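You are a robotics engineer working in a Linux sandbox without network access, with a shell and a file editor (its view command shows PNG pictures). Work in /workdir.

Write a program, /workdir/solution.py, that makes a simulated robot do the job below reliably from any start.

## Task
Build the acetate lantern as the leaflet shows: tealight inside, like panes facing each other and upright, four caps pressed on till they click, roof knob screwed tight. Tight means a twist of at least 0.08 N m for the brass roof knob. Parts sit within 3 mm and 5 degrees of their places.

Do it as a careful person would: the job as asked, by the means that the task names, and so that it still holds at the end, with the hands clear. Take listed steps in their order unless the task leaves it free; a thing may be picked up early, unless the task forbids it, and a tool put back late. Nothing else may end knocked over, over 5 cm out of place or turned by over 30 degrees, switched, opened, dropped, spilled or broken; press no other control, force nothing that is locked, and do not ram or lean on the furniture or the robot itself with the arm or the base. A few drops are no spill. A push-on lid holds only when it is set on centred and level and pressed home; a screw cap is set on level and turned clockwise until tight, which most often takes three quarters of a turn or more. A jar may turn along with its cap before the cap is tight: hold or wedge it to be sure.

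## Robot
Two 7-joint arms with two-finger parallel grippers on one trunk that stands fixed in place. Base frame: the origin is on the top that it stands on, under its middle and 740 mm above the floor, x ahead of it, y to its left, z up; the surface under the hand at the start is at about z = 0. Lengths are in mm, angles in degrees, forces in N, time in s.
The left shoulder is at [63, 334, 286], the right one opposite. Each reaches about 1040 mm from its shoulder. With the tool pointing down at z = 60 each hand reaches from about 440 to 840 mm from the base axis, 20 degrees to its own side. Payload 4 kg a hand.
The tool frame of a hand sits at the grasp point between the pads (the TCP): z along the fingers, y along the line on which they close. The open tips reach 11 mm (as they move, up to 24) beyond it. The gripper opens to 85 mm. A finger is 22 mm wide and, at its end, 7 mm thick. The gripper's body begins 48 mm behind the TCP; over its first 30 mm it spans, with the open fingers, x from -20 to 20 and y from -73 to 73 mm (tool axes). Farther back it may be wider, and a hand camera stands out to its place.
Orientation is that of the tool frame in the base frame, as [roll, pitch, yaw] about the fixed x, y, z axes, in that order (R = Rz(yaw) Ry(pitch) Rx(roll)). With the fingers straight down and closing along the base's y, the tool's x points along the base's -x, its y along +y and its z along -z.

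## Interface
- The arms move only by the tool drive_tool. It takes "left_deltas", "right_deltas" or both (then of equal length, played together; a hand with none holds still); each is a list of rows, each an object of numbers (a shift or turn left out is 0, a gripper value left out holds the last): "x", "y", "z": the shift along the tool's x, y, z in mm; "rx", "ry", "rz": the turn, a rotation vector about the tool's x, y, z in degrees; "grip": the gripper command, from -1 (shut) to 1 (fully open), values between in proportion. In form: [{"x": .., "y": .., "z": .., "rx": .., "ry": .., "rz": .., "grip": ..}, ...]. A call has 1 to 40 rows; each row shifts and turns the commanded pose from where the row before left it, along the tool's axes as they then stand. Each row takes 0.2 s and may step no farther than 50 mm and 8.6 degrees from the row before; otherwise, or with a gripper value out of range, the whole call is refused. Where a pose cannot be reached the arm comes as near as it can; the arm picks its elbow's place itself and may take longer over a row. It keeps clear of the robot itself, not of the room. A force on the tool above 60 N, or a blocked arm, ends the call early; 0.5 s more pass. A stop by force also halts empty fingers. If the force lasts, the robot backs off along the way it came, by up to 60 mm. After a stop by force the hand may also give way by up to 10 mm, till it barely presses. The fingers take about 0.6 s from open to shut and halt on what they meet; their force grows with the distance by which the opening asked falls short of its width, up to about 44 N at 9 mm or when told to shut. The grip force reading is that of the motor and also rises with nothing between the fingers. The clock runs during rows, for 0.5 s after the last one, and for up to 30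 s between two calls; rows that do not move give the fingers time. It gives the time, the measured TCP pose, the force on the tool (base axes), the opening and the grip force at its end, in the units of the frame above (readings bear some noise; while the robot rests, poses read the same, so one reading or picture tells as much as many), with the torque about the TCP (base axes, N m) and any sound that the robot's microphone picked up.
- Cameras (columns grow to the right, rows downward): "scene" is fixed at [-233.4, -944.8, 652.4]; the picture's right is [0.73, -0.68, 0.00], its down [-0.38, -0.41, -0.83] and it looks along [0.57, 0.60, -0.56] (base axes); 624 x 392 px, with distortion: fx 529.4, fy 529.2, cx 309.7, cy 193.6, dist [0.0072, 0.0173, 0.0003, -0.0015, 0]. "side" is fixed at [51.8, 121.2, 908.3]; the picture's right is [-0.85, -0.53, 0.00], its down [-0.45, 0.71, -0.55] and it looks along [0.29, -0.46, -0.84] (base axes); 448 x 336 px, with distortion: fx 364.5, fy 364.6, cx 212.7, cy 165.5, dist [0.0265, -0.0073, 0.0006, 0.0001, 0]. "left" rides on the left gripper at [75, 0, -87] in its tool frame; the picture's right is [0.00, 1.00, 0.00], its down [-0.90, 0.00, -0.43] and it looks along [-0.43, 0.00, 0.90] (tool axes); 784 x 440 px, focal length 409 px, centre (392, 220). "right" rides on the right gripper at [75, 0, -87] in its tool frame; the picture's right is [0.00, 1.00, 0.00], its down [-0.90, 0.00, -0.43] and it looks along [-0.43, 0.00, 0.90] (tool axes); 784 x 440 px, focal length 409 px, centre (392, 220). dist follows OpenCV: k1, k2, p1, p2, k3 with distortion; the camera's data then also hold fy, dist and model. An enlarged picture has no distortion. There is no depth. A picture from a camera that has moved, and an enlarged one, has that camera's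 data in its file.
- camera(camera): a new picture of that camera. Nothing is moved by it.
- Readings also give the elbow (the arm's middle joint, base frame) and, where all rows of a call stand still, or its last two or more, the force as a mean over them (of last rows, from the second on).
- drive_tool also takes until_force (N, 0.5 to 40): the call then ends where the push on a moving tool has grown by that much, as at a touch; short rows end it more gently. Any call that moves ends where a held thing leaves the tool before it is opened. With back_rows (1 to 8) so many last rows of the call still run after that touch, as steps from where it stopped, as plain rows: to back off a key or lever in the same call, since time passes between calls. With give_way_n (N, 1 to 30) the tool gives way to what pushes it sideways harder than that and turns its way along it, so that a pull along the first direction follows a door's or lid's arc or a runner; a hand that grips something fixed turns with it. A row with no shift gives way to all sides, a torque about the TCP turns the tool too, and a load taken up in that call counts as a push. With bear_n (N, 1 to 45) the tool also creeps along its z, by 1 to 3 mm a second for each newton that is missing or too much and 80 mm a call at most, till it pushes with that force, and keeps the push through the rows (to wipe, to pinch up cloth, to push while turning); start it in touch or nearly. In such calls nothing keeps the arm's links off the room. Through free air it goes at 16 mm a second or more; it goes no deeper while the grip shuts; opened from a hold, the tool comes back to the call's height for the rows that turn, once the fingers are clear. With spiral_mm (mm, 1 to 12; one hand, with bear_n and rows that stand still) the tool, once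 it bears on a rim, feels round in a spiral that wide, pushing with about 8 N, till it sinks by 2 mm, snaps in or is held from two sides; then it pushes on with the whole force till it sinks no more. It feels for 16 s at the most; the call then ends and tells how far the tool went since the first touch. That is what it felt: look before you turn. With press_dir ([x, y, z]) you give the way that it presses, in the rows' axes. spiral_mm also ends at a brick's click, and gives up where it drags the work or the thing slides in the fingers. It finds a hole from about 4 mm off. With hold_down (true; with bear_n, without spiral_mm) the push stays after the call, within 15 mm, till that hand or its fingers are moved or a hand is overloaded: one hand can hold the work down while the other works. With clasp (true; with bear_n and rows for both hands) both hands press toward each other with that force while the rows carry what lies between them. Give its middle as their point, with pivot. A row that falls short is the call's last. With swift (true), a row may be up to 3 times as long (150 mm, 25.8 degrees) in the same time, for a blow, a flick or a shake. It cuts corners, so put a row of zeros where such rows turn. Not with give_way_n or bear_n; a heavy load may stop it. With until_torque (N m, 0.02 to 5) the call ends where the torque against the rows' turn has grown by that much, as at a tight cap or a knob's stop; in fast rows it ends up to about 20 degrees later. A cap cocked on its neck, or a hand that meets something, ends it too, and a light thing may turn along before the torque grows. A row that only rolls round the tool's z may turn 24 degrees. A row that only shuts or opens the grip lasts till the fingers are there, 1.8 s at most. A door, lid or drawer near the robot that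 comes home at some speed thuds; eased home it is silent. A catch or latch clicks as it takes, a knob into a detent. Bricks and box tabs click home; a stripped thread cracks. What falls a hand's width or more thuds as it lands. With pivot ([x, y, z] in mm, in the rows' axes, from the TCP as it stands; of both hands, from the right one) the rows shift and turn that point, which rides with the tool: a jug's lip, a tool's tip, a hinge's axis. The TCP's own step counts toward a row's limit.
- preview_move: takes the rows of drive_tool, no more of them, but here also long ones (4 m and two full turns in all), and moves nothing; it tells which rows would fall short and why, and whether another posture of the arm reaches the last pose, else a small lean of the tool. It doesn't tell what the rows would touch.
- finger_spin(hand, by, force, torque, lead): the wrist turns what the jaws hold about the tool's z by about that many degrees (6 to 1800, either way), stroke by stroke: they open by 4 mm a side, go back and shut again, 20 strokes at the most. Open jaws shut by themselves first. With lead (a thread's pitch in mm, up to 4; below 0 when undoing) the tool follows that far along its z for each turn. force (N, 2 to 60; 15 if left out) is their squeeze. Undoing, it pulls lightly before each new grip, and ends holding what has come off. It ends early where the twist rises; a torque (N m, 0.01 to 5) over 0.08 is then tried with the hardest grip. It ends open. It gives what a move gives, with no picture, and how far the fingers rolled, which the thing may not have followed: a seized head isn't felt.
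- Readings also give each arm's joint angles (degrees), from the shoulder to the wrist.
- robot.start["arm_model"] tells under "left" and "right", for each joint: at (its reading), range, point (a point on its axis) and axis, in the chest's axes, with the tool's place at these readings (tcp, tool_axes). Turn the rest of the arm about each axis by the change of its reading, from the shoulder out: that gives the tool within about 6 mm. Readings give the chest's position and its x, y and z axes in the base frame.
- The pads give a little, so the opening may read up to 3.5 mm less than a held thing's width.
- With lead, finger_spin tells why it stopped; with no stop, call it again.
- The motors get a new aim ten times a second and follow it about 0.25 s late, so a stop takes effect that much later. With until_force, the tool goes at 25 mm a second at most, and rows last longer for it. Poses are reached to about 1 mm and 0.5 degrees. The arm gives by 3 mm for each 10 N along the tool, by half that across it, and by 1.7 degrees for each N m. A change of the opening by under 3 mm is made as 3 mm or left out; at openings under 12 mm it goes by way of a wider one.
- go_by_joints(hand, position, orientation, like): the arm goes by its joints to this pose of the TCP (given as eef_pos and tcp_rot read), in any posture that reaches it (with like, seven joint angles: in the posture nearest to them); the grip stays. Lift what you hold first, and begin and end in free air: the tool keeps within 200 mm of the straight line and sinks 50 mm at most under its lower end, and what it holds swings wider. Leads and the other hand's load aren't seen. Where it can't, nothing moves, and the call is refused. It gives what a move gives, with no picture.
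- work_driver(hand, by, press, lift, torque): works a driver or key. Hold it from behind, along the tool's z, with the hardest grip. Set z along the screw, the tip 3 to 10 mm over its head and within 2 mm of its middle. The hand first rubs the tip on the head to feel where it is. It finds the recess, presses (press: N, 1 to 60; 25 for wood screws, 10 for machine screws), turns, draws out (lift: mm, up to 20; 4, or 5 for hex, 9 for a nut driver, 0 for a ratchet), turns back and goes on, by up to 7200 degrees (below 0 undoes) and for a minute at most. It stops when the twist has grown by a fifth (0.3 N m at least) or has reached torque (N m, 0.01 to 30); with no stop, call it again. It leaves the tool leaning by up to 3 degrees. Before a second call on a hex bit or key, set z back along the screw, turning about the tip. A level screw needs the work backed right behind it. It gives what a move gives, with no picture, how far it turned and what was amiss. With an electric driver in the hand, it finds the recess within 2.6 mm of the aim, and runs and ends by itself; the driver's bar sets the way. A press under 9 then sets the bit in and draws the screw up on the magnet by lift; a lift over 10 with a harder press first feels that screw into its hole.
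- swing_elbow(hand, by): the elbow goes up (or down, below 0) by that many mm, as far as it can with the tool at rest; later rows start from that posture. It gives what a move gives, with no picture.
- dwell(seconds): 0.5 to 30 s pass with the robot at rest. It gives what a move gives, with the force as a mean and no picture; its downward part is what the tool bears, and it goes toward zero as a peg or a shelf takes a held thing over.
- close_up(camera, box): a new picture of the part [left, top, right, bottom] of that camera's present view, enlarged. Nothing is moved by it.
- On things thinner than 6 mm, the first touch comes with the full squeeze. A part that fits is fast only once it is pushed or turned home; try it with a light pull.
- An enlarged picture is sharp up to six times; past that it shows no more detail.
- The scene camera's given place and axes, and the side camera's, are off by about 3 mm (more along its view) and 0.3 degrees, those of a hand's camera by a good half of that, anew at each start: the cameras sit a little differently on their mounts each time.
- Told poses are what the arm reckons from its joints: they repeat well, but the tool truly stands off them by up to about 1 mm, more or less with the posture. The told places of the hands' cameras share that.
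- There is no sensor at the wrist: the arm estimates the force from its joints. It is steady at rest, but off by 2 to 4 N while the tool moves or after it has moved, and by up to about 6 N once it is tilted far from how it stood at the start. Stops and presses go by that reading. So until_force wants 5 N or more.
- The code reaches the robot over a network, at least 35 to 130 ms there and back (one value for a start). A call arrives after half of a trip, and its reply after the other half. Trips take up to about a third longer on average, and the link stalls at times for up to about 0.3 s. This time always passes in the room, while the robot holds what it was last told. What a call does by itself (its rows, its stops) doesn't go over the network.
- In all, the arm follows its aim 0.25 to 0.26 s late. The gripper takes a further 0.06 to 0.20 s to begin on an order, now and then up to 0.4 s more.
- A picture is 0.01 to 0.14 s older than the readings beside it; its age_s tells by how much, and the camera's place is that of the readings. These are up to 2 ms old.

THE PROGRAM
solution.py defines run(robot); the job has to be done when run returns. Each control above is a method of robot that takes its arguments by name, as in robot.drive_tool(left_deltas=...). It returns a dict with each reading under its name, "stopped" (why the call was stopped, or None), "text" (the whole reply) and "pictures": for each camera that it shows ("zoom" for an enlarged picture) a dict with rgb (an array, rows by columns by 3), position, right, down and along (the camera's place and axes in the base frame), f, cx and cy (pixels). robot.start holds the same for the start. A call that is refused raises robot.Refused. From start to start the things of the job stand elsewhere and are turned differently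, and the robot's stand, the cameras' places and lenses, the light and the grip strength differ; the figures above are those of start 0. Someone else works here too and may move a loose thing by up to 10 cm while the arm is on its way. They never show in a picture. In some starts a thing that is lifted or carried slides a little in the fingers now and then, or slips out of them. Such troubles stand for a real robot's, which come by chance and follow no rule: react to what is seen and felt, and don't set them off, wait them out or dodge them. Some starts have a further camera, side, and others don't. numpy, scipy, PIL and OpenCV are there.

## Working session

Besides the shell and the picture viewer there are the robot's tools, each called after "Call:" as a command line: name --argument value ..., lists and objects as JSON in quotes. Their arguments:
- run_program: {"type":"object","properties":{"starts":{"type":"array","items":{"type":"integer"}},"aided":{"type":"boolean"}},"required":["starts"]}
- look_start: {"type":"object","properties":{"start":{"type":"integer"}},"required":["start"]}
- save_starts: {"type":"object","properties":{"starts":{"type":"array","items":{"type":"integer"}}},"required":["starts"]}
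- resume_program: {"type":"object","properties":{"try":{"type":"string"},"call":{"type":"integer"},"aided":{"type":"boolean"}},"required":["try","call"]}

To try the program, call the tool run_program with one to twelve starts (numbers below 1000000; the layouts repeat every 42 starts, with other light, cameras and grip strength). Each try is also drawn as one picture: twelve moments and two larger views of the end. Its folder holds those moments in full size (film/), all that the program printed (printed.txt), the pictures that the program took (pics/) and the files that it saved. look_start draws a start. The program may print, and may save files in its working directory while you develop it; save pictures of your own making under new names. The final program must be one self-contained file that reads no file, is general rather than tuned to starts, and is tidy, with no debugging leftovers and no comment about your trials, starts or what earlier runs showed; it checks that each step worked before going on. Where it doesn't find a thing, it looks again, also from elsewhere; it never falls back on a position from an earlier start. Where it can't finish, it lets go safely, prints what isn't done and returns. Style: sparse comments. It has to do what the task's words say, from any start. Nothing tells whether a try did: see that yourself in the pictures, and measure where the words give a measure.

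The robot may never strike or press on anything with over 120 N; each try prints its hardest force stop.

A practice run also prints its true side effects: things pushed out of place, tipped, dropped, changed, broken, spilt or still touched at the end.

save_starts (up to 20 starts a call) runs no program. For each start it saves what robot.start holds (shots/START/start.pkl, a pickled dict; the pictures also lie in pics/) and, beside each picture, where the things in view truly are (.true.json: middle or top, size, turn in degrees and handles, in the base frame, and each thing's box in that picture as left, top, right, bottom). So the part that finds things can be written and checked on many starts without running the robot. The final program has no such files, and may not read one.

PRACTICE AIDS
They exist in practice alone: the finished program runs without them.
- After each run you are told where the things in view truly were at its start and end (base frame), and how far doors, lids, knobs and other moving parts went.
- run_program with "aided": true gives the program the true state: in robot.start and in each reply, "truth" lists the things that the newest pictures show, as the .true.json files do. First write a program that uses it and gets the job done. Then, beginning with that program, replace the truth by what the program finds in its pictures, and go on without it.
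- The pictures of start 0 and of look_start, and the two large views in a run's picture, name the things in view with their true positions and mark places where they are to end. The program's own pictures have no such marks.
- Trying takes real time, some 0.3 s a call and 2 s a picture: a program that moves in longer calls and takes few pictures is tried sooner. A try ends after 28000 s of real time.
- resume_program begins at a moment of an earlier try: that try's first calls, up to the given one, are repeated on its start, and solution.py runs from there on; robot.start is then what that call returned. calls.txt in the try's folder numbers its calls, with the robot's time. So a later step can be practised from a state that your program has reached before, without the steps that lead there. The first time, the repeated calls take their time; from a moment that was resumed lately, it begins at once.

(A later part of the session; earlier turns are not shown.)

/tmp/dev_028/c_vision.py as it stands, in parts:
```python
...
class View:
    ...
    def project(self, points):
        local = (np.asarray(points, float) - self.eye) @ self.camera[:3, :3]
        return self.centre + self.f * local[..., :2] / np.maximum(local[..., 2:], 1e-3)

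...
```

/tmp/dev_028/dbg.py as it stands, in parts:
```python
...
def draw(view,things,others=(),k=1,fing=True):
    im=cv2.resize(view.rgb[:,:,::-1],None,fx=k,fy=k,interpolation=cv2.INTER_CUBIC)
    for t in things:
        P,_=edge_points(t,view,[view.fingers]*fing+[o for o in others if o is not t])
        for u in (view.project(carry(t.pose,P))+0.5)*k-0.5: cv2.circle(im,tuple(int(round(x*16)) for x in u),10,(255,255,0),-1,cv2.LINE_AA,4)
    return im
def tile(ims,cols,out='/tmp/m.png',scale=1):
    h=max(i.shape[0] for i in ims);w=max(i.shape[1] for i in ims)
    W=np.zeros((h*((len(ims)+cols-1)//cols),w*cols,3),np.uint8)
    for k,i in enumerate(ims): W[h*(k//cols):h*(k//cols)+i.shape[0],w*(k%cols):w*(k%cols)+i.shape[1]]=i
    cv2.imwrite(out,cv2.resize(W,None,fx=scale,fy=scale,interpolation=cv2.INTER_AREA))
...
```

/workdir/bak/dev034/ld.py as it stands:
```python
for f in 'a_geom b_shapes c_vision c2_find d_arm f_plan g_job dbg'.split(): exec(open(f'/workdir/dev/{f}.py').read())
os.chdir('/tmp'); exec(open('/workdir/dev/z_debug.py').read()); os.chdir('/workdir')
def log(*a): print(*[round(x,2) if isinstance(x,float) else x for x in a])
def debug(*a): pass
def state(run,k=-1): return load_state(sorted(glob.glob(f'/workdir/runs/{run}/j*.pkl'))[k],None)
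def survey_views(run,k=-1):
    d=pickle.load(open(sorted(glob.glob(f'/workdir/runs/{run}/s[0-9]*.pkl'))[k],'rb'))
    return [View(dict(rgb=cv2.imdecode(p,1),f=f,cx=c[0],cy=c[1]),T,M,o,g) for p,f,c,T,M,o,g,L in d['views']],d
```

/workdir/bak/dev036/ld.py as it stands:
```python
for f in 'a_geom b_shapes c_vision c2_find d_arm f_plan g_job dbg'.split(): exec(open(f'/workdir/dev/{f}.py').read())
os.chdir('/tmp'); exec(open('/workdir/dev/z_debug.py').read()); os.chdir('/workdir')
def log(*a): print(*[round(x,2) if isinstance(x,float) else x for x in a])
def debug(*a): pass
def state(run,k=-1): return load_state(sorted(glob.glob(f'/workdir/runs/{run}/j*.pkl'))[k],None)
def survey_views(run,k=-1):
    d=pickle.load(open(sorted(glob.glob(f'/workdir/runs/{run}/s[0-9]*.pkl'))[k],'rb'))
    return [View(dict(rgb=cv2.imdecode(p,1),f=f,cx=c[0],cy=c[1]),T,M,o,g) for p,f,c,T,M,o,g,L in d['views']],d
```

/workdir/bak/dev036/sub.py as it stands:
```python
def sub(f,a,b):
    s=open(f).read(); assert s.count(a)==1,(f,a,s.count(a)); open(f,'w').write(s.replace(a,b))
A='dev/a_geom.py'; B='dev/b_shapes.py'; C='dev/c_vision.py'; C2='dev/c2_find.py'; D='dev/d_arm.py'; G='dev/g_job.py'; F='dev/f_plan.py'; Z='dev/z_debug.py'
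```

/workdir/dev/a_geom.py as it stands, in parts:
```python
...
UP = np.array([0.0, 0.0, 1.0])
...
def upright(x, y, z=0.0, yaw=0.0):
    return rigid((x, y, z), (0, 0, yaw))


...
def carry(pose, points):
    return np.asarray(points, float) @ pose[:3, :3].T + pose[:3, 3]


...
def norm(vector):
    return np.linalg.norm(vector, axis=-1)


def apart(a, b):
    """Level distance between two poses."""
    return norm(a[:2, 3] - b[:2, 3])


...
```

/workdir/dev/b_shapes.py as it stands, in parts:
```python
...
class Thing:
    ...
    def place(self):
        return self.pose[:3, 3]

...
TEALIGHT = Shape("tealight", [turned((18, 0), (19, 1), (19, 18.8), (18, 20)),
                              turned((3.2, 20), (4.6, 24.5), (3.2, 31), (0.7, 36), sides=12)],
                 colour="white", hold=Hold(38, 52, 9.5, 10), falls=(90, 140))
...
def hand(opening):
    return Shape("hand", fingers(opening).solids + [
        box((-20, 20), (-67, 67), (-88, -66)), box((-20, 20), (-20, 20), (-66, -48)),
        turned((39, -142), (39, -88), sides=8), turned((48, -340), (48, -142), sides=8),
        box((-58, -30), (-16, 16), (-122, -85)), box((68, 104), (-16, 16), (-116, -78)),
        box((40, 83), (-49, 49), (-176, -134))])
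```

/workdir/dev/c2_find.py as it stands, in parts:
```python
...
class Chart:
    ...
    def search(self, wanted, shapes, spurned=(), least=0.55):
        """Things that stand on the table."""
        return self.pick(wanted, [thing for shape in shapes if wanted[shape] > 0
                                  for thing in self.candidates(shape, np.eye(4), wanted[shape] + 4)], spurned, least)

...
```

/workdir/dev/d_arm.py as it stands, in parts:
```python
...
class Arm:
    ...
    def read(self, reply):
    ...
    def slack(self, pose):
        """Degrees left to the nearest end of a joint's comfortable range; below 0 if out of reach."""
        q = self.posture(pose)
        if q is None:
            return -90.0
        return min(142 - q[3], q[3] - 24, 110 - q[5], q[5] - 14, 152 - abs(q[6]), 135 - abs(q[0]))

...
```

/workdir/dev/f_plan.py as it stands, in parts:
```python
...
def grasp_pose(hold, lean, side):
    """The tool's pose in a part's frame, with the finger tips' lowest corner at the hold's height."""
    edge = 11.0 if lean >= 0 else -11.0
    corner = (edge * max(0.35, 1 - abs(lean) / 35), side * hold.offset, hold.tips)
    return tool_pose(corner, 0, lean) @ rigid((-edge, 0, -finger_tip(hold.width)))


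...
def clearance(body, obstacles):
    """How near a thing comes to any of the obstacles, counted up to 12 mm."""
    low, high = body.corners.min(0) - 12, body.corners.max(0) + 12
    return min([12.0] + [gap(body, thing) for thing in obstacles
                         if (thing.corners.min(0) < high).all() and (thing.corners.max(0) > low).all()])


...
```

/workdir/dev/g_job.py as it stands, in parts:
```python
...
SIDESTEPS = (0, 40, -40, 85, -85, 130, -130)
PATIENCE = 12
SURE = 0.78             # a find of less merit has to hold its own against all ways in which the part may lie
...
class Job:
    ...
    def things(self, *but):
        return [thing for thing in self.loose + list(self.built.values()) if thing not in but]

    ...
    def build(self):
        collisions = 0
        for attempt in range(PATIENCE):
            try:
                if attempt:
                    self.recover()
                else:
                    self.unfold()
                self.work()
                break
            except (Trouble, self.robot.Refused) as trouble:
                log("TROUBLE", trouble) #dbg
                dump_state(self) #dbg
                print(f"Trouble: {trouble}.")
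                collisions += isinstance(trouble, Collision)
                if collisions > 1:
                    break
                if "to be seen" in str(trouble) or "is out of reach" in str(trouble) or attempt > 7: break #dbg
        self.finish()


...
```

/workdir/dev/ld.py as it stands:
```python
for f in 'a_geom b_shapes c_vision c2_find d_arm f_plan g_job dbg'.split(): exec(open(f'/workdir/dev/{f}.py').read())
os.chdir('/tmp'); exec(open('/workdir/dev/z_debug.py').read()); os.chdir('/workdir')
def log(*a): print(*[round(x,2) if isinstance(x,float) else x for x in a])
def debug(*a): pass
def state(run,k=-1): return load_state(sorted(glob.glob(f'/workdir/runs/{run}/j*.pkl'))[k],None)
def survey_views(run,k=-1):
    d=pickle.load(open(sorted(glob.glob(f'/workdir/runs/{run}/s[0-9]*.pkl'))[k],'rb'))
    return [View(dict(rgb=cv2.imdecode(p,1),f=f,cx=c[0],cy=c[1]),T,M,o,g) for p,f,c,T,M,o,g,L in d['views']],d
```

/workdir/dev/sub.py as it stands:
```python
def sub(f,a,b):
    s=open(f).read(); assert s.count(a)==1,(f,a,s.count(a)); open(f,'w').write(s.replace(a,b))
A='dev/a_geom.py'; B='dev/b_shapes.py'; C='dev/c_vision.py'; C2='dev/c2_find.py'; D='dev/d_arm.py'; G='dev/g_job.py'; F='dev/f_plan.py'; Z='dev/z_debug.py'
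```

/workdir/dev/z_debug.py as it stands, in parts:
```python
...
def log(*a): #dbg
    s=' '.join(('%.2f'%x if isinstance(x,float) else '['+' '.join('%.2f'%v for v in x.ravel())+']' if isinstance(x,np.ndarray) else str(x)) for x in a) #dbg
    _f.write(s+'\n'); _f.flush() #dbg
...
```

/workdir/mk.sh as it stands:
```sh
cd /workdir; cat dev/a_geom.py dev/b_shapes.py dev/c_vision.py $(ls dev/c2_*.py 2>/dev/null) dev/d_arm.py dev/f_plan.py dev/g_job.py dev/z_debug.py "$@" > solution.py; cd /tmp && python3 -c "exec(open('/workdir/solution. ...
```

Call:
run_program --starts '[0,1,6,9]' --aided true

```text
start 0: the program ran to its end; ended at 448 s after 285 calls; force stops 0; side effects: none; picture: runs/039_start0/film.png
truly, at the start (base frame, mm): lantern base middle [311.0, -371.0, 17.0], turned -95.0 degrees; lantern post middle [177.0, -250.0, 72.0], turned -91.0 degrees; lantern post middle [223.0, -250.0, 72.0], turned -91.0 degrees; lantern post middle [269.0, -251.0, 72.0], turned -91.0 degrees; lantern post middle [315.0, -251.0, 72.0], turned -91.0 degrees; battery tealight middle [308.0, 1.0, 18.0], turned 151.0 degrees; green lantern pane middle [280.0, -515.0, 55.0], turned -89.0 degrees; green lantern pane middle [184.0, -517.0, 55.0], turned -89.0 degrees; red lantern pane middle [232.0, -516.0, 55.0], turned -89.0 degrees; red lantern pane middle [328.0, -515.0, 55.0], turned -89.0 degrees; lantern top frame middle [467.0, -413.0, 5.0], turned -88.0 degrees; copper lantern roof middle [480.0, -3.0, 31.0], turned -105.0 degrees; gold post cap middle [317.0, -653.0, 9.0], turned -7.0 degrees; gold post cap middle [432.0, -629.0, 9.0], turned -112.0 degrees; gold post cap middle [404.0, -541.0, 9.0], turned 169.0 degrees; gold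 post cap middle [184.0, -334.0, 9.0], turned -127.0 degrees
truly, at the end (base frame, mm): lantern base middle [311.0, -371.0, 17.0], turned -95.0 degrees; lantern post middle [368.0, -328.0, 81.0], turned -5.0 degrees; lantern post middle [258.0, -414.0, 80.0], turned -95.0 degrees; lantern post middle [267.0, -319.0, 80.0], turned 173.0 degrees; lantern post middle [356.0, -423.0, 81.0], turned -95.0 degrees; battery tealight middle [308.0, 1.0, 18.0], turned 151.0 degrees; green lantern pane middle [372.0, -475.0, 38.0], turned -16.0 degrees; green lantern pane middle [310.0, -357.0, 57.0], turned 76.0 degrees; red lantern pane middle [342.0, -270.0, 25.0], turned -98.0 degrees; red lantern pane middle [300.0, -406.0, 59.0], turned 28.0 degrees; lantern top frame middle [468.0, -413.0, 5.0], turned -87.0 degrees; copper lantern roof middle [480.0, -3.0, 31.0], turned -105.0 degrees; gold post cap middle [317.0, -653.0, 9.0], turned -7.0 degrees; gold post cap middle [432.0, -629.0, 9.0], turned -112.0 degrees; gold post cap middle [404.0, -541.0, 9.0], turned 169.0 degrees; gold post cap middle [184.0, -334.0, 9.0], turned -127.0 degrees
Not done: pane 1, pane 3, pane 2, pane 4, top frame, cap 1, cap 2, cap 3, cap 4, roof, knob.

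start 1: the program ran to its end; ended at 441 s after 302 calls; force stops 0; side effects: none; picture: runs/039_start1/film.png
truly, at the start (base frame, mm): lantern base middle [274.0, 7.0, 17.0], turned -85.0 degrees; lantern post middle [173.0, 156.0, 72.0], turned -80.0 degrees; lantern post middle [219.0, 164.0, 72.0], turned -80.0 degrees; lantern post middle [264.0, 172.0, 72.0], turned -80.0 degrees; lantern post middle [309.0, 180.0, 72.0], turned -80.0 degrees; battery tealight middle [471.0, 306.0, 18.0], turned 13.0 degrees; green lantern pane middle [353.0, -215.0, 55.0], turned -67.0 degrees; green lantern pane middle [264.0, -252.0, 55.0], turned -67.0 degrees; red lantern pane middle [309.0, -233.0, 55.0], turned -67.0 degrees; red lantern pane middle [397.0, -197.0, 55.0], turned -67.0 degrees; lantern top frame middle [443.0, -2.0, 5.0], turned -89.0 degrees; copper lantern roof middle [443.0, 200.0, 31.0], turned 118.0 degrees; gold post cap middle [506.0, -191.0, 9.0], turned 129.0 degrees; gold post cap middle [405.0, -367.0, 9.0], turned -121.0 degrees; gold post cap middle [322.0, -391.0, 9.0], turned -39.0 degrees; gold post cap middle [292.0, -107.0, 9.0], turned 132.0 degrees
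truly, at the end (base frame, mm): lantern base middle [274.0, 7.0, 17.0], turned -85.0 degrees; lantern post middle [327.0, -36.0, 80.0], turned -85.0 degrees; lantern post middle [222.0, 50.0, 80.0], turned -85.0 degrees; lantern post middle [231.0, -46.0, 80.0], turned 5.0 degrees; lantern post middle [318.0, 59.0, 80.0], turned -85.0 degrees; battery tealight middle [471.0, 306.0, 18.0], turned 13.0 degrees; green lantern pane middle [267.0, 73.0, 50.0], turned 6.0 degrees; green lantern pane middle [276.0, -19.0, 82.0], turned 6.0 degrees; red lantern pane middle [322.0, 12.0, 76.0], turned -85.0 degrees; red lantern pane middle [289.0, -109.0, 17.0], turned -76.0 degrees; lantern top frame middle [443.0, -2.0, 5.0], turned -89.0 degrees; copper lantern roof middle [443.0, 200.0, 31.0], turned 118.0 degrees; gold post cap middle [506.0, -191.0, 9.0], turned 129.0 degrees; gold post cap middle [405.0, -367.0, 9.0], turned -121.0 degrees; gold post cap middle [322.0, -391.0, 9.0], turned -39.0 degrees; gold post cap middle [292.0, -107.0, 9.0], turned 131.0 degrees
Not done: pane 1, pane 3, pane 2, pane 4, top frame, cap 1, cap 2, cap 3, cap 4, roof, knob.

start 6: the program ran to its end; ended at 639 s after 378 calls; force stops 0; side effects: none; picture: runs/039_start6/film.png
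truly, at the start (base frame, mm): lantern base middle [187.0, 68.0, 17.0], turned 76.0 degrees; lantern post middle [294.0, 233.0, 72.0], turned -102.0 degrees; lantern post middle [339.0, 223.0, 72.0], turned -102.0 degrees; lantern post middle [384.0, 213.0, 72.0], turned -102.0 degrees; lantern post middle [429.0, 203.0, 72.0], turned -102.0 degrees; battery tealight middle [462.0, 312.0, 18.0], turned -85.0 degrees; green lantern pane middle [300.0, -106.0, 55.0], turned -83.0 degrees; green lantern pane middle [205.0, -118.0, 55.0], turned -83.0 degrees; red lantern pane middle [253.0, -112.0, 55.0], turned -83.0 degrees; red lantern pane middle [348.0, -100.0, 55.0], turned -83.0 degrees; lantern top frame middle [410.0, 48.0, 5.0], turned -102.0 degrees; copper lantern roof middle [515.0, 399.0, 31.0], turned -150.0 degrees; gold post cap middle [210.0, -218.0, 9.0], turned 99.0 degrees; gold post cap middle [483.0, -133.0, 9.0], turned 47.0 degrees; gold post cap middle [405.0, -168.0, 9.0], turned -179.0 degrees; gold post cap middle [101.0, -52.0, 9.0], turned 20.0 degrees
truly, at the end (base frame, mm): lantern base middle [187.0, 68.0, 17.0], turned 76.0 degrees; lantern post middle [222.0, 11.0, 80.0], turned -104.0 degrees; lantern post middle [151.0, 126.0, 80.0], turned -14.0 degrees; lantern post middle [124.0, 34.0, 81.0], turned 166.0 degrees; lantern post middle [245.0, 104.0, 80.0], turned -104.0 degrees; battery tealight middle [462.0, 312.0, 18.0], turned -85.0 degrees; green lantern pane middle [153.0, 11.0, 69.0], turned -105.0 degrees; green lantern pane middle [203.0, -121.0, 62.0], turned -82.0 degrees; red lantern pane middle [246.0, -58.0, 20.0], turned 15.0 degrees; red lantern pane middle [282.0, 52.0, 19.0], turned -131.0 degrees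; lantern top frame middle [410.0, 48.0, 5.0], turned -102.0 degrees; copper lantern roof middle [515.0, 399.0, 31.0], turned -150.0 degrees; gold post cap middle [210.0, -218.0, 9.0], turned 99.0 degrees; gold post cap middle [483.0, -133.0, 9.0], turned 47.0 degrees; gold post cap middle [405.0, -168.0, 9.0], turned -179.0 degrees; gold post cap middle [101.0, -52.0, 9.0], turned 20.0 degrees
Not done: pane 1, pane 3, pane 2, pane 4, top frame, cap 1, cap 2, cap 3, cap 4, roof, knob.

start 9: the program ran to its end; ended at 393 s after 267 calls; force stops 0; side effects: none; picture: runs/039_start9/film.png
truly, at the start (base frame, mm): lantern base middle [296.0, -5.0, 17.0], turned -92.0 degrees; lantern post middle [229.0, 198.0, 72.0], turned -119.0 degrees; lantern post middle [270.0, 176.0, 72.0], turned -119.0 degrees; lantern post middle [310.0, 154.0, 72.0], turned -119.0 degrees; lantern post middle [350.0, 132.0, 72.0], turned -119.0 degrees; battery tealight middle [156.0, -7.0, 18.0], turned 170.0 degrees; green lantern pane middle [305.0, -149.0, 55.0], turned -92.0 degrees; green lantern pane middle [209.0, -145.0, 55.0], turned -92.0 degrees; red lantern pane middle [257.0, -147.0, 55.0], turned -92.0 degrees; red lantern pane middle [353.0, -151.0, 55.0], turned -92.0 degrees; lantern top frame middle [453.0, -3.0, 5.0], turned -96.0 degrees; copper lantern roof middle [437.0, 320.0, 31.0], turned 40.0 degrees; gold post cap middle [55.0, -204.0, 9.0], turned -11.0 degrees; gold post cap middle [154.0, -182.0, 9.0], turned -101.0 degrees; gold post cap middle [404.0, -173.0, 9.0], turned 121.0 degrees; gold post cap middle [497.0, -237.0, 9.0], turned 86.0 degrees
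truly, at the end (base frame, mm): lantern base middle [296.0, -5.0, 17.0], turned -92.0 degrees; lantern post middle [347.0, -55.0, 81.0], turned 178.0 degrees; lantern post middle [350.0, 41.0, 81.0], turned -92.0 degrees; lantern post middle [249.0, 45.0, 80.0], turned 177.0 degrees; lantern post middle [246.0, -51.0, 80.0], turned 179.0 degrees; battery tealight middle [156.0, -7.0, 18.0], turned 171.0 degrees; green lantern pane middle [298.0, -6.0, 56.0], turned -92.0 degrees; green lantern pane middle [306.0, -71.0, 64.0], turned -63.0 degrees; red lantern pane middle [262.0, -138.0, 21.0], turned -35.0 degrees; red lantern pane middle [105.0, -2.0, 11.0], turned 177.0 degrees; lantern top frame middle [453.0, -3.0, 5.0], turned -96.0 degrees; copper lantern roof middle [437.0, 320.0, 31.0], turned 40.0 degrees; gold post cap middle [55.0, -204.0, 9.0], turned -11.0 degrees; gold post cap middle [154.0, -182.0, 9.0], turned -101.0 degrees; gold post cap middle [404.0, -173.0, 9.0], turned 121.0 degrees; gold post cap middle [497.0, -237.0, 9.0], turned 86.0 degrees
Not done: pane 1, pane 3, pane 2, pane 4, top frame, cap 1, cap 2, cap 3, cap 4, roof, knob.
```

```bash
cd /workdir; for s in 0 1 6 9; do grep -h "^INJECT" runs/039_start$s/log.txt | cut -c1-70; grep -h TRUTH runs/039_start$s/log.txt | tail -1; done; cat > dev/t18.py <<'EOF'
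exec(open('/workdir/dev/ld.py').read())
import sys
ims=[]
for run in sys.argv[1:]:
    V,d=survey_views(run); p=carry(d['built']['base'][1],UP*40)
    V=sorted(V,key=lambda v:norm(v.project(p)-v.size/2*[1,.8]))
    for v in V[:2]:
        c=v.project(p).astype(int); im=np.pad(v.rgb[:,:,::-1],((150,150),(190,190),(0,0)))[c[1]:c[1]+300,c[0]:c[0]+380]
        ims.append(cv2.resize(im,None,fx=1.4,fy=1.4,interpolation=cv2.INTER_CUBIC))
tile(ims,2)
EOF
python3 dev/t18.py 039_start0 039_start1 039_start6 039_start9
```

```text
INJECT green pane [358.74 -374.95 161.30] t 301.70
INJECT green pane [323.14 -335.62 170.79] t 332.60
INJECT red pane [313.43 -323.38 171.21] t 366.20
INJECT red pane [342.37 -465.77 170.90] t 394.60
TRUTH [('gre', [372.0, -475.0, 38.0], 90), ('gre', [310.0, -357.0, 57.0], 53), ('red', [342.0, -270.0, 25.0], 90), ('red', [300.0, -406.0, 59.0], 90)]
INJECT green pane [268.95 54.49 161.20] t 318.40
INJECT green pane [278.17 -41.00 161.00] t 347.30
INJECT red pane [310.37 -61.68 170.70] t 371.00
INJECT red pane [322.90 12.15 154.50] t 398.60
TRUTH [('gre', [267.0, 73.0, 50.0], 10), ('gre', [276.0, -19.0, 82.0], 14), ('red', [322.0, 12.0, 76.0], 0), ('red', [289.0, -109.0, 17.0], 98)]
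INJECT green pane [206.87 -117.44 171.80] t 480.50
INJECT green pane [178.87 47.92 170.70] t 515.80
INJECT red pane [208.07 3.78 170.80] t 549.80
INJECT red pane [283.56 69.08 170.60] t 585.50
TRUTH [('gre', [153.0, 11.0, 69.0], 148), ('gre', [203.0, -121.0, 62.0], 12), ('red', [246.0, -58.0, 20.0], 70), ('red', [282.0, 52.0, 19.0], 76)]
INJECT green pane [247.52 -2.79 161.50] t 267.80
INJECT green pane [360.77 -35.93 170.50] t 293.80
INJECT red pane [282.82 -86.39 170.10] t 319.90
INJECT red pane [295.78 -12.91 170.20] t 345.60
TRUTH [('gre', [298.0, -6.0, 56.0], 55), ('gre', [306.0, -71.0, 64.0], 52), ('red', [262.0, -138.0, 21.0], 90), ('red', [105.0, -2.0, 11.0], 90)]
```

View /tmp/m.png

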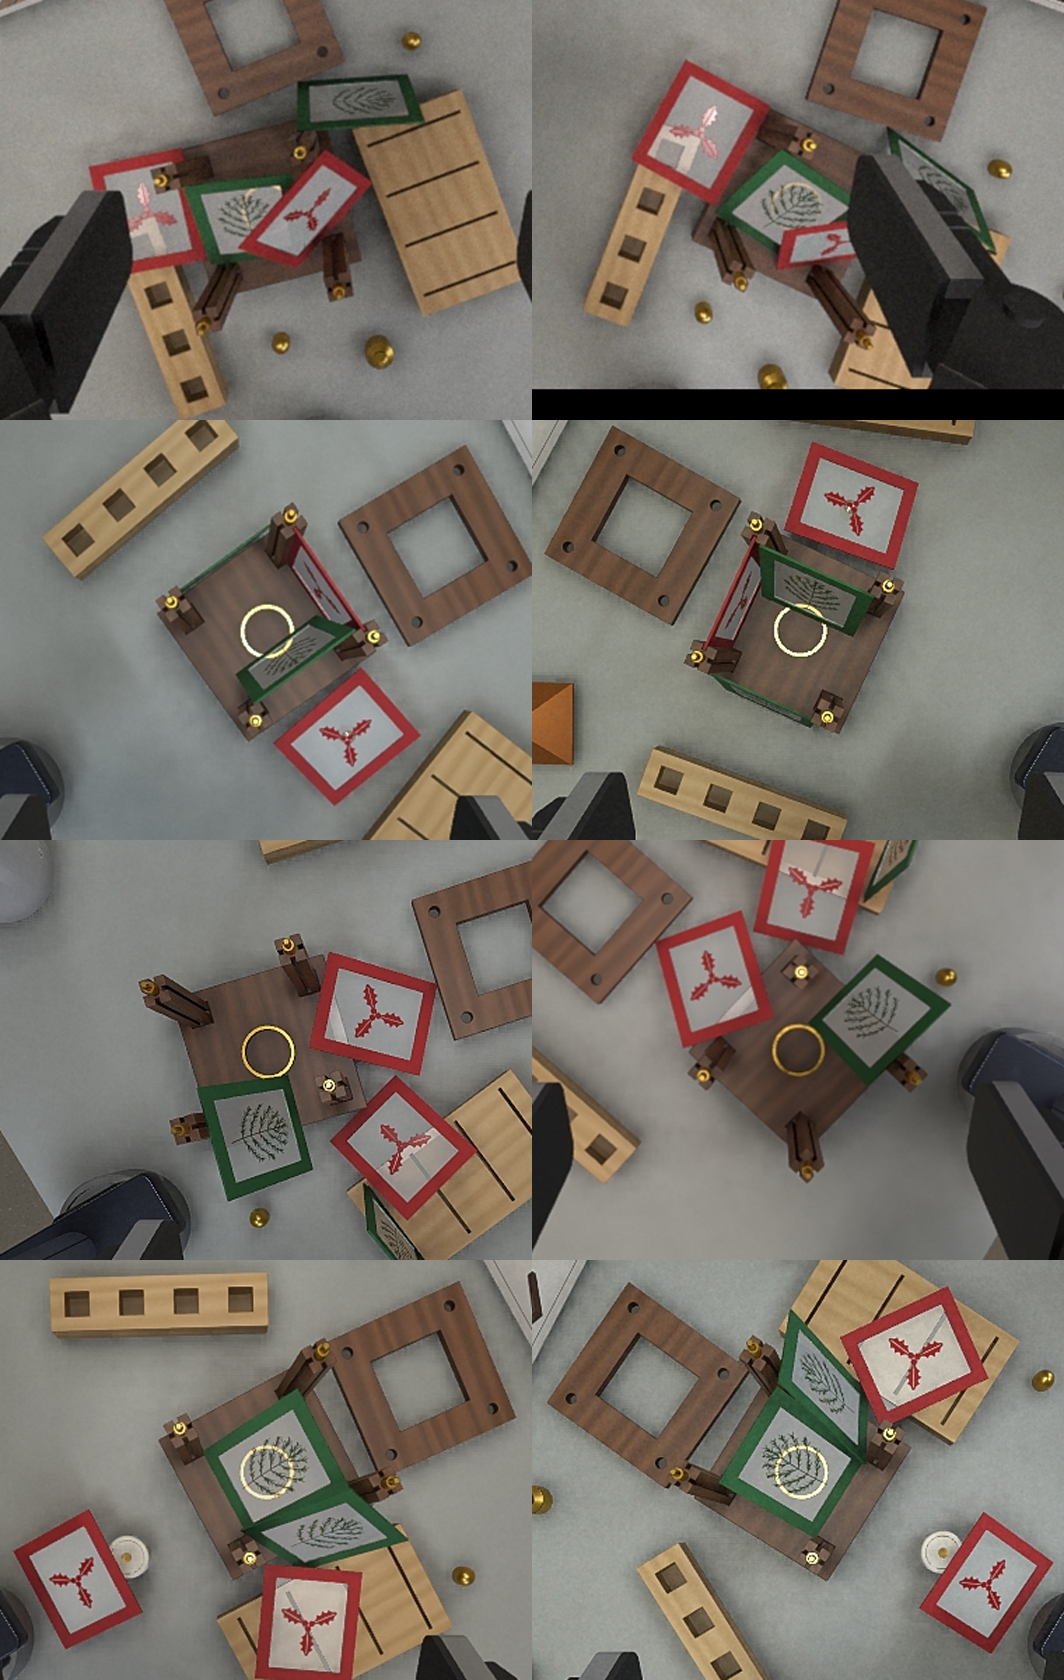

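```bash
cd /workdir; grep -n "SLIP" -B28 -A3 runs/028_start9/log.txt | cut -c1-170; echo; echo "slides seen in find_load (z shift > 2.5 mm):"; grep -H " load " runs/03[1-9]*/log.txt | python3 -c "
import sys,re,collections
C=collections.Counter();N=collections.Counter()
for l in sys.stdin:
    m=re.search(r'(runs/\S+)/log.txt:\s+\d+ load (\D+) (\S+) \[([^\]]*)\]',l)
    v=[float(x) for x in m.group(4).split()]; N[m.group(2)]+=1
    if abs(v[2])>2.5: print(m.group(1),m.group(2),m.group(3),v)
print(N)"
```

```text
187-   cand post [349.78 134.22 6.00 -0.00 -0.00 147.58] [0.33 0.12] 0.33 False
188-   cand post [229.91 202.71 6.00 0.00 -0.00 149.21] [0.30 0.00] 0.30 False
189-   cand top frame [452.98 -3.09 -0.00 0.00 -0.00 84.17] [1.00 0.97] 1.00 False
190-   cand roof [436.62 319.49 -0.00 -0.00 -0.00 39.65] [0.95 0.92] 0.95 False
191-   cand top frame [356.31 5.71 0.00 0.00 -0.00 85.28] [0.73 0.46] 0.73 False
192-   cand top frame [549.26 -12.53 -0.00 0.00 -0.00 84.47] [0.57 0.31] 0.57 False
193-   cand top frame [462.61 93.21 -0.00 0.00 -0.00 84.37] [0.41 0.26] 0.41 False
194-   cand top frame [442.41 -99.37 -0.00 0.00 0.00 83.61] [0.40 0.28] 0.40 False
195-   cand cap [154.61 -182.71 0.00 0.00 -0.00 -0.00] [1.00 0.84] 1.00 False
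196-   cand cap [404.37 -172.59 0.00 0.00 -0.00 0.00] [1.00 0.87] 1.00 False
197-   cand cap [497.15 -237.04 -0.00 0.00 -0.00 0.00] [0.99 0.85] 0.99 False
198-   cand cap [55.71 -205.18 0.00 0.00 0.00 -0.00] [0.95 0.81] 0.95 False
199-   cand knob [492.99 134.75 -0.00 -0.00 -0.00 -0.00] [0.90 0.92] 0.90 False
200-   cand cap [493.00 129.50 0.00 0.00 -0.00 0.00] [0.75 0.53] 0.75 True
201-   cand cap [414.08 609.24 0.00 -0.00 -0.00 0.00] [0.71 0.44] 0.71 False
202-   cand knob [409.60 610.67 -0.00 -0.00 -0.00 0.00] [0.69 0.71] 0.69 False
203-   cand knob [409.38 551.13 -0.00 -0.00 -0.00 0.00] [0.69 0.47] 0.69 False
204-   cand cap [495.41 138.30 -0.00 -0.00 0.00 -0.00] [0.67 0.54] 0.67 True
205-   cand cap [408.05 604.53 0.00 0.00 -0.00 0.00] [0.65 0.52] 0.65 False
206-   cand knob [159.10 -174.46 -0.00 -0.00 0.00 -0.00] [0.61 0.37] 0.61 True
207-   cand knob [63.26 -196.33 0.00 0.00 0.00 0.00] [0.56 0.26] 0.56 True
208-STOCK missing [] []
209-MISS right [0.70 -3.21 -0.04 -0.03 -0.20 -0.19] [-42.40 -15.00 11.60 103.90 5.50 69.20 -6.60]
210-  51 lantern base 0.83 [0.42 0.42 0.21 0.00 0.00 0.07]
211-  52 guide post 0.94 [-0.94 1.36 -0.00 0.04 -0.02 0.79]
212-  53 guide post 0.93 [0.26 -0.64 -0.00 -0.07 -0.03 -2.12]
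213-HEARD heard: thud t 365.10
214-STOP stopped in row 2 (left hand): the held thing left the tool; the commanded pose is now the measured one
215:SLIP green pane [247.81 -2.60 152.19] t 365.10 width 0.00
216-TROUBLE the green pane slipped out of the left hand
217-   lantern [295.92 -5.05 0.10 -0.00 0.00 87.84] 0.91
218-   lantern [457.94 -5.29 0.10 -0.00 0.00 86.13] 0.35

slides seen in find_load (z shift > 2.5 mm):
runs/031_start0 top frame 0.90 [-0.03, 0.19, 4.57, 4.44, 0.31, -0.08]
runs/031_start0 top frame 0.82 [-0.1, -0.53, -3.81, -2.66, 0.62, -0.17]
runs/031_start15 cap 0.40 [-0.4, 0.05, -6.89, -0.0, 0.02, 0.0]
runs/031_start15 cap 0.22 [-0.97, 0.22, -8.76, 0.0, -0.01, -0.0]
runs/031_start16 tealight 0.91 [-1.1, -0.03, -6.24, -0.02, -0.41, 0.0]
runs/031_start16 cap 0.88 [-0.68, -0.03, -4.45, -0.0, -0.06, -0.0]
runs/031_start16 cap 0.86 [-4.67, 0.07, -5.75, -0.0, 0.17, 0.0]
runs/031_start17 post 0.92 [0.1, 0.31, -12.29, 0.18, -0.03, 0.03]
runs/031_start23 top frame 0.92 [-0.12, 0.31, 4.97, 4.49, 0.14, 0.1]
runs/031_start3 post 0.90 [-0.65, -0.05, -13.37, -0.16, 0.01, -0.11]
runs/031_start3 cap 0.85 [-1.82, -0.03, -2.96, -0.0, -0.01, -0.0]
runs/031_start30 top frame 0.92 [-1.12, 0.2, 3.88, 3.03, 4.88, 0.73]
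runs/031_start4 cap 0.86 [-1.16, -0.07, -3.85, 0.02, 0.0, -0.0]
runs/031_start4 cap 0.86 [-0.18, -0.01, 3.66, 0.01, -0.14, -0.0]
runs/031_start4 cap 0.56 [-1.56, -0.18, -4.64, -0.0, 0.02, -0.0]
runs/031_start4 cap 0.42 [-1.01, 0.09, -9.42, -0.0, 0.04, -0.0]
runs/031_start4 cap 0.37 [-1.59, 0.01, -4.47, 0.0, 0.01, 0.0]
runs/031_start4 cap 0.37 [-0.99, -0.22, -2.86, -0.0, 0.03, -0.0]
runs/031_start4 cap 0.31 [-1.55, 0.2, -4.64, 0.0, 0.1, 0.0]
runs/031_start4 cap 0.32 [-0.09, 0.56, -11.62, 0.01, -0.01, 0.0]
runs/031_start4 cap 0.22 [1.65, 0.34, -13.64, 0.0, 0.0, -0.0]
runs/031_start4 cap 0.33 [-2.69, -0.33, -2.64, -0.0, 0.08, -0.0]
runs/031_start5 top frame 0.91 [0.3, -0.25, 2.69, -2.49, -3.56, 0.23]
runs/031_start6 post 0.92 [-0.85, -0.15, -19.15, 0.02, -0.22, -0.02]
runs/031_start6 top frame 0.92 [-0.14, 0.31, 5.11, 5.23, 0.39, 0.08]
runs/031_start6 top frame 0.91 [0.17, 0.33, 6.33, 6.56, 0.45, -0.18]
runs/031_start7 post 0.81 [0.09, -0.06, -3.38, -0.22, -0.51, -0.02]
runs/031_start7 cap 0.85 [-2.59, -0.01, -2.94, -0.0, 0.06, -0.0]
runs/031_start7 cap 0.91 [-0.31, 0.01, -2.53, -0.0, -0.03, 0.0]
runs/031_start7 cap 0.90 [-0.11, 0.0, -2.54, -0.0, 0.02, -0.0]
runs/031_start7 cap 0.30 [1.1, 0.16, -7.15, 0.0, -0.02, 0.0]
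runs/031_start9 post 0.91 [-1.11, 0.02, -7.71, 0.18, 0.12, -0.02]
runs/031_start9 post 0.89 [-1.58, -0.26, -12.68, -0.09, 0.27, -0.04]
runs/031_start9 top frame 0.92 [0.28, -0.18, -7.21, -1.42, -0.01, 0.02]
runs/031_start9 top frame 0.90 [0.18, 0.56, 2.78, 3.4, -2.12, -0.01]
runs/031_start9 cap 0.97 [-1.44, -0.0, -3.23, 0.01, 0.12, 0.0]
runs/032_start16 cap 0.90 [-0.94, -0.03, -3.55, -0.01, -0.02, 0.0]
runs/033_start50 top frame 0.77 [0.35, 0.32, 6.17, 5.38, 1.68, -0.63]
runs/033_start64 post 0.91 [-0.76, 0.11, -6.54, 0.16, 0.02, 0.06]
runs/034_start76 roof 0.75 [0.35, 0.02, -6.08, 0.03, -0.37, 0.0]
runs/034_start94 cap 0.87 [-0.55, -0.04, -4.01, -0.0, -0.03, 0.0]
runs/036_start133 roof 0.89 [0.0, 0.09, -6.47, 0.02, 0.27, -0.11]
runs/036_start200 roof 0.99 [0.13, -0.03, -3.52, 0.03, 0.59, -0.01]
runs/037_start4 post 0.89 [-0.69, -0.4, -15.7, -0.2, 0.0, -0.08]
runs/038_start7 post 0.53 [4.32, -0.38, -6.49, 0.12, -0.34, 0.07]
runs/038_start9 post 0.91 [0.82, -0.11, -6.99, -0.15, -0.58, -0.03]
runs/039_start6 post 0.90 [-0.21, -0.09, -13.18, -0.2, -0.2, -0.07]
Counter({'cap': 396, 'post': 285, 'top frame': 142, 'green pane': 95, 'red pane': 95, 'tealight': 72, 'knob': 38, 'roof': 36})
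```

```bash
cd /workdir; mv script.txt dev/script_pane.txt; cat > /tmp/e.py <<'EOF'
exec(open('dev/sub.py').read())
sub(G,'''        collisions = 0
        for attempt''','''        troubles = collections.Counter()
        for attempt''')
sub(G,'''                collisions += isinstance(trouble, Collision)
                if collisions > 1:
                    break
                if "to be seen" in str(trouble) or "is out of reach" in str(trouble) or attempt > 7: break #dbg
''','''                troubles[Collision if isinstance(trouble, Collision) else (str(trouble), len(self.built))] += 1
                if troubles[Collision] > 1 or max(troubles.values()) > 4:
                    break
''')
sub(G,"PATIENCE = 12","PATIENCE = 16")
EOF
python3 /tmp/e.py; sh mk.sh; cat > /tmp/t.py <<'EOF'
exec(open('/workdir/dev/ld.py').read())
job=state('035_start157')
t=[t for t in job.loose if t.shape is TEALIGHT][0]; print(t.place,[a.shoulder for a in job.arms])
print([(x.shape.name,x.place.round()) for x in job.things() if apart(x.pose,t.pose)<200])
for arm in job.arms:
  for lean in (0,15,-15,22,-22,30,-30,38,-38,46,-46,54,-54,62,-62,70,-70):
    g=grasp_pose(TEALIGHT.hold,lean,0); out=[]
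    for yaw in range(0,360,15):
        tool=upright(*t.place,yaw)@g; s=arm.slack(tool)
        if s>-8:
            H=Thing(hand(52),tool); out.append((round(min(clearance(H,job.fixed),clearance(H,job.bounds),clearance(H,job.things(t)))),round(clearance(H,job.fixed)),round(clearance(H,job.bounds)),round(clearance(H,job.things(t))),yaw,round(s)))
    if out: print(arm.name,lean,sorted(out)[::-1][:2])
V,d=survey_views('035_start157'); p=t.middle
V=sorted(V,key=lambda v:norm(v.project(p)-v.size/2*[1,.8])); ims=[]
for v in V[:3]:
    c=v.project(p).astype(int)*2; ims.append(np.pad(draw(v,job.things()+job.fixed,job.things(),2),((200,200),(200,200),(0,0)))[c[1]:c[1]+400,c[0]:c[0]+400])
tile(ims,3)
EOF
python3 /tmp/t.py
```

```text
[ 131.55 -308.45   -0.  ] [array([ 59.9, 330. , 286.1]), array([  59.9, -330. ,  286.1])]
[('post rack', array([ 264., -261.,   -0.])), ('post', array([ 241., -260.,    6.])), ('post', array([ 195., -258.,    6.])), ('post', array([ 287., -262.,    6.])), ('tealight', array([ 132., -308.,   -0.]))]
left 0 [(-41, -33, -41, 12, 345, 34), (-41, -35, -41, -11, 45, 23)]
left 15 [(-14, -14, 10, -6, 15, 37), (-16, -16, 4, 7, 60, 24)]
left -15 [(-36, -36, 8, -5, 165, 22), (-37, -37, 8, -12, 225, 32)]
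left 22 [(-4, -4, 12, -2, 0, 26), (-6, -6, 12, -6, 45, 27)]
left -22 [(-26, -26, 9, -3, 240, 18), (-29, -29, 10, -3, 150, 0)]
left 30 [(-9, 8, 12, -9, 15, 36), (-10, 1, 12, -10, 0, 21)]
left -30 [(-18, -18, 9, -9, 255, 2), (-20, -20, 9, -11, 240, 13)]
left 38 [(-12, 3, 12, -12, 0, 15), (-16, -16, 12, -10, 75, 6)]
left -38 [(-11, -9, 12, -11, 180, 15), (-15, -6, 12, -15, 195, 33)]
left 46 [(-15, 5, 12, -15, 0, 7), (-15, -8, 12, -15, 60, 22)]
left -46 [(-15, 5, 12, -15, 180, 7), (-15, -8, 12, -15, 240, 8)]
left 54 [(-13, -6, 12, -13, 60, 32), (-18, 3, 12, -18, 45, 38)]
left -54 [(-13, -6, 12, -13, 240, -6), (-18, 3, 12, -18, 225, 8)]
left 62 [(-11, 5, 12, -11, 45, 46), (-14, -3, 12, -14, 60, 37)]
left -62 [(-10, 5, 12, -10, 225, 0), (-26, 9, 12, -26, 210, 12)]
left 70 [(-11, 8, 12, -11, 45, 42), (-14, -14, 12, -7, 90, 20)]
left -70 [(-11, 8, 12, -11, 225, -5), (-25, 12, 12, -25, 210, 9)]
right 30 [(-9, 8, 12, -9, 15, -4), (-10, 1, 12, -10, 0, -5)]
right 38 [(-10, -5, 12, -10, 345, 1), (-12, 3, 12, -12, 0, 2)]
right 46 [(-8, -2, 12, -8, 345, 8), (-10, -10, 12, -7, 330, 6)]
right 54 [(-9, -8, 12, -9, 330, 13), (-12, 0, 12, -12, 345, 15)]
right 62 [(-9, -5, 12, -9, 330, 19), (-11, 5, 12, -11, 45, 22)]
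right 70 [(-11, 8, 12, -11, 45, 28), (-14, -14, 12, -7, 90, 21)]
```

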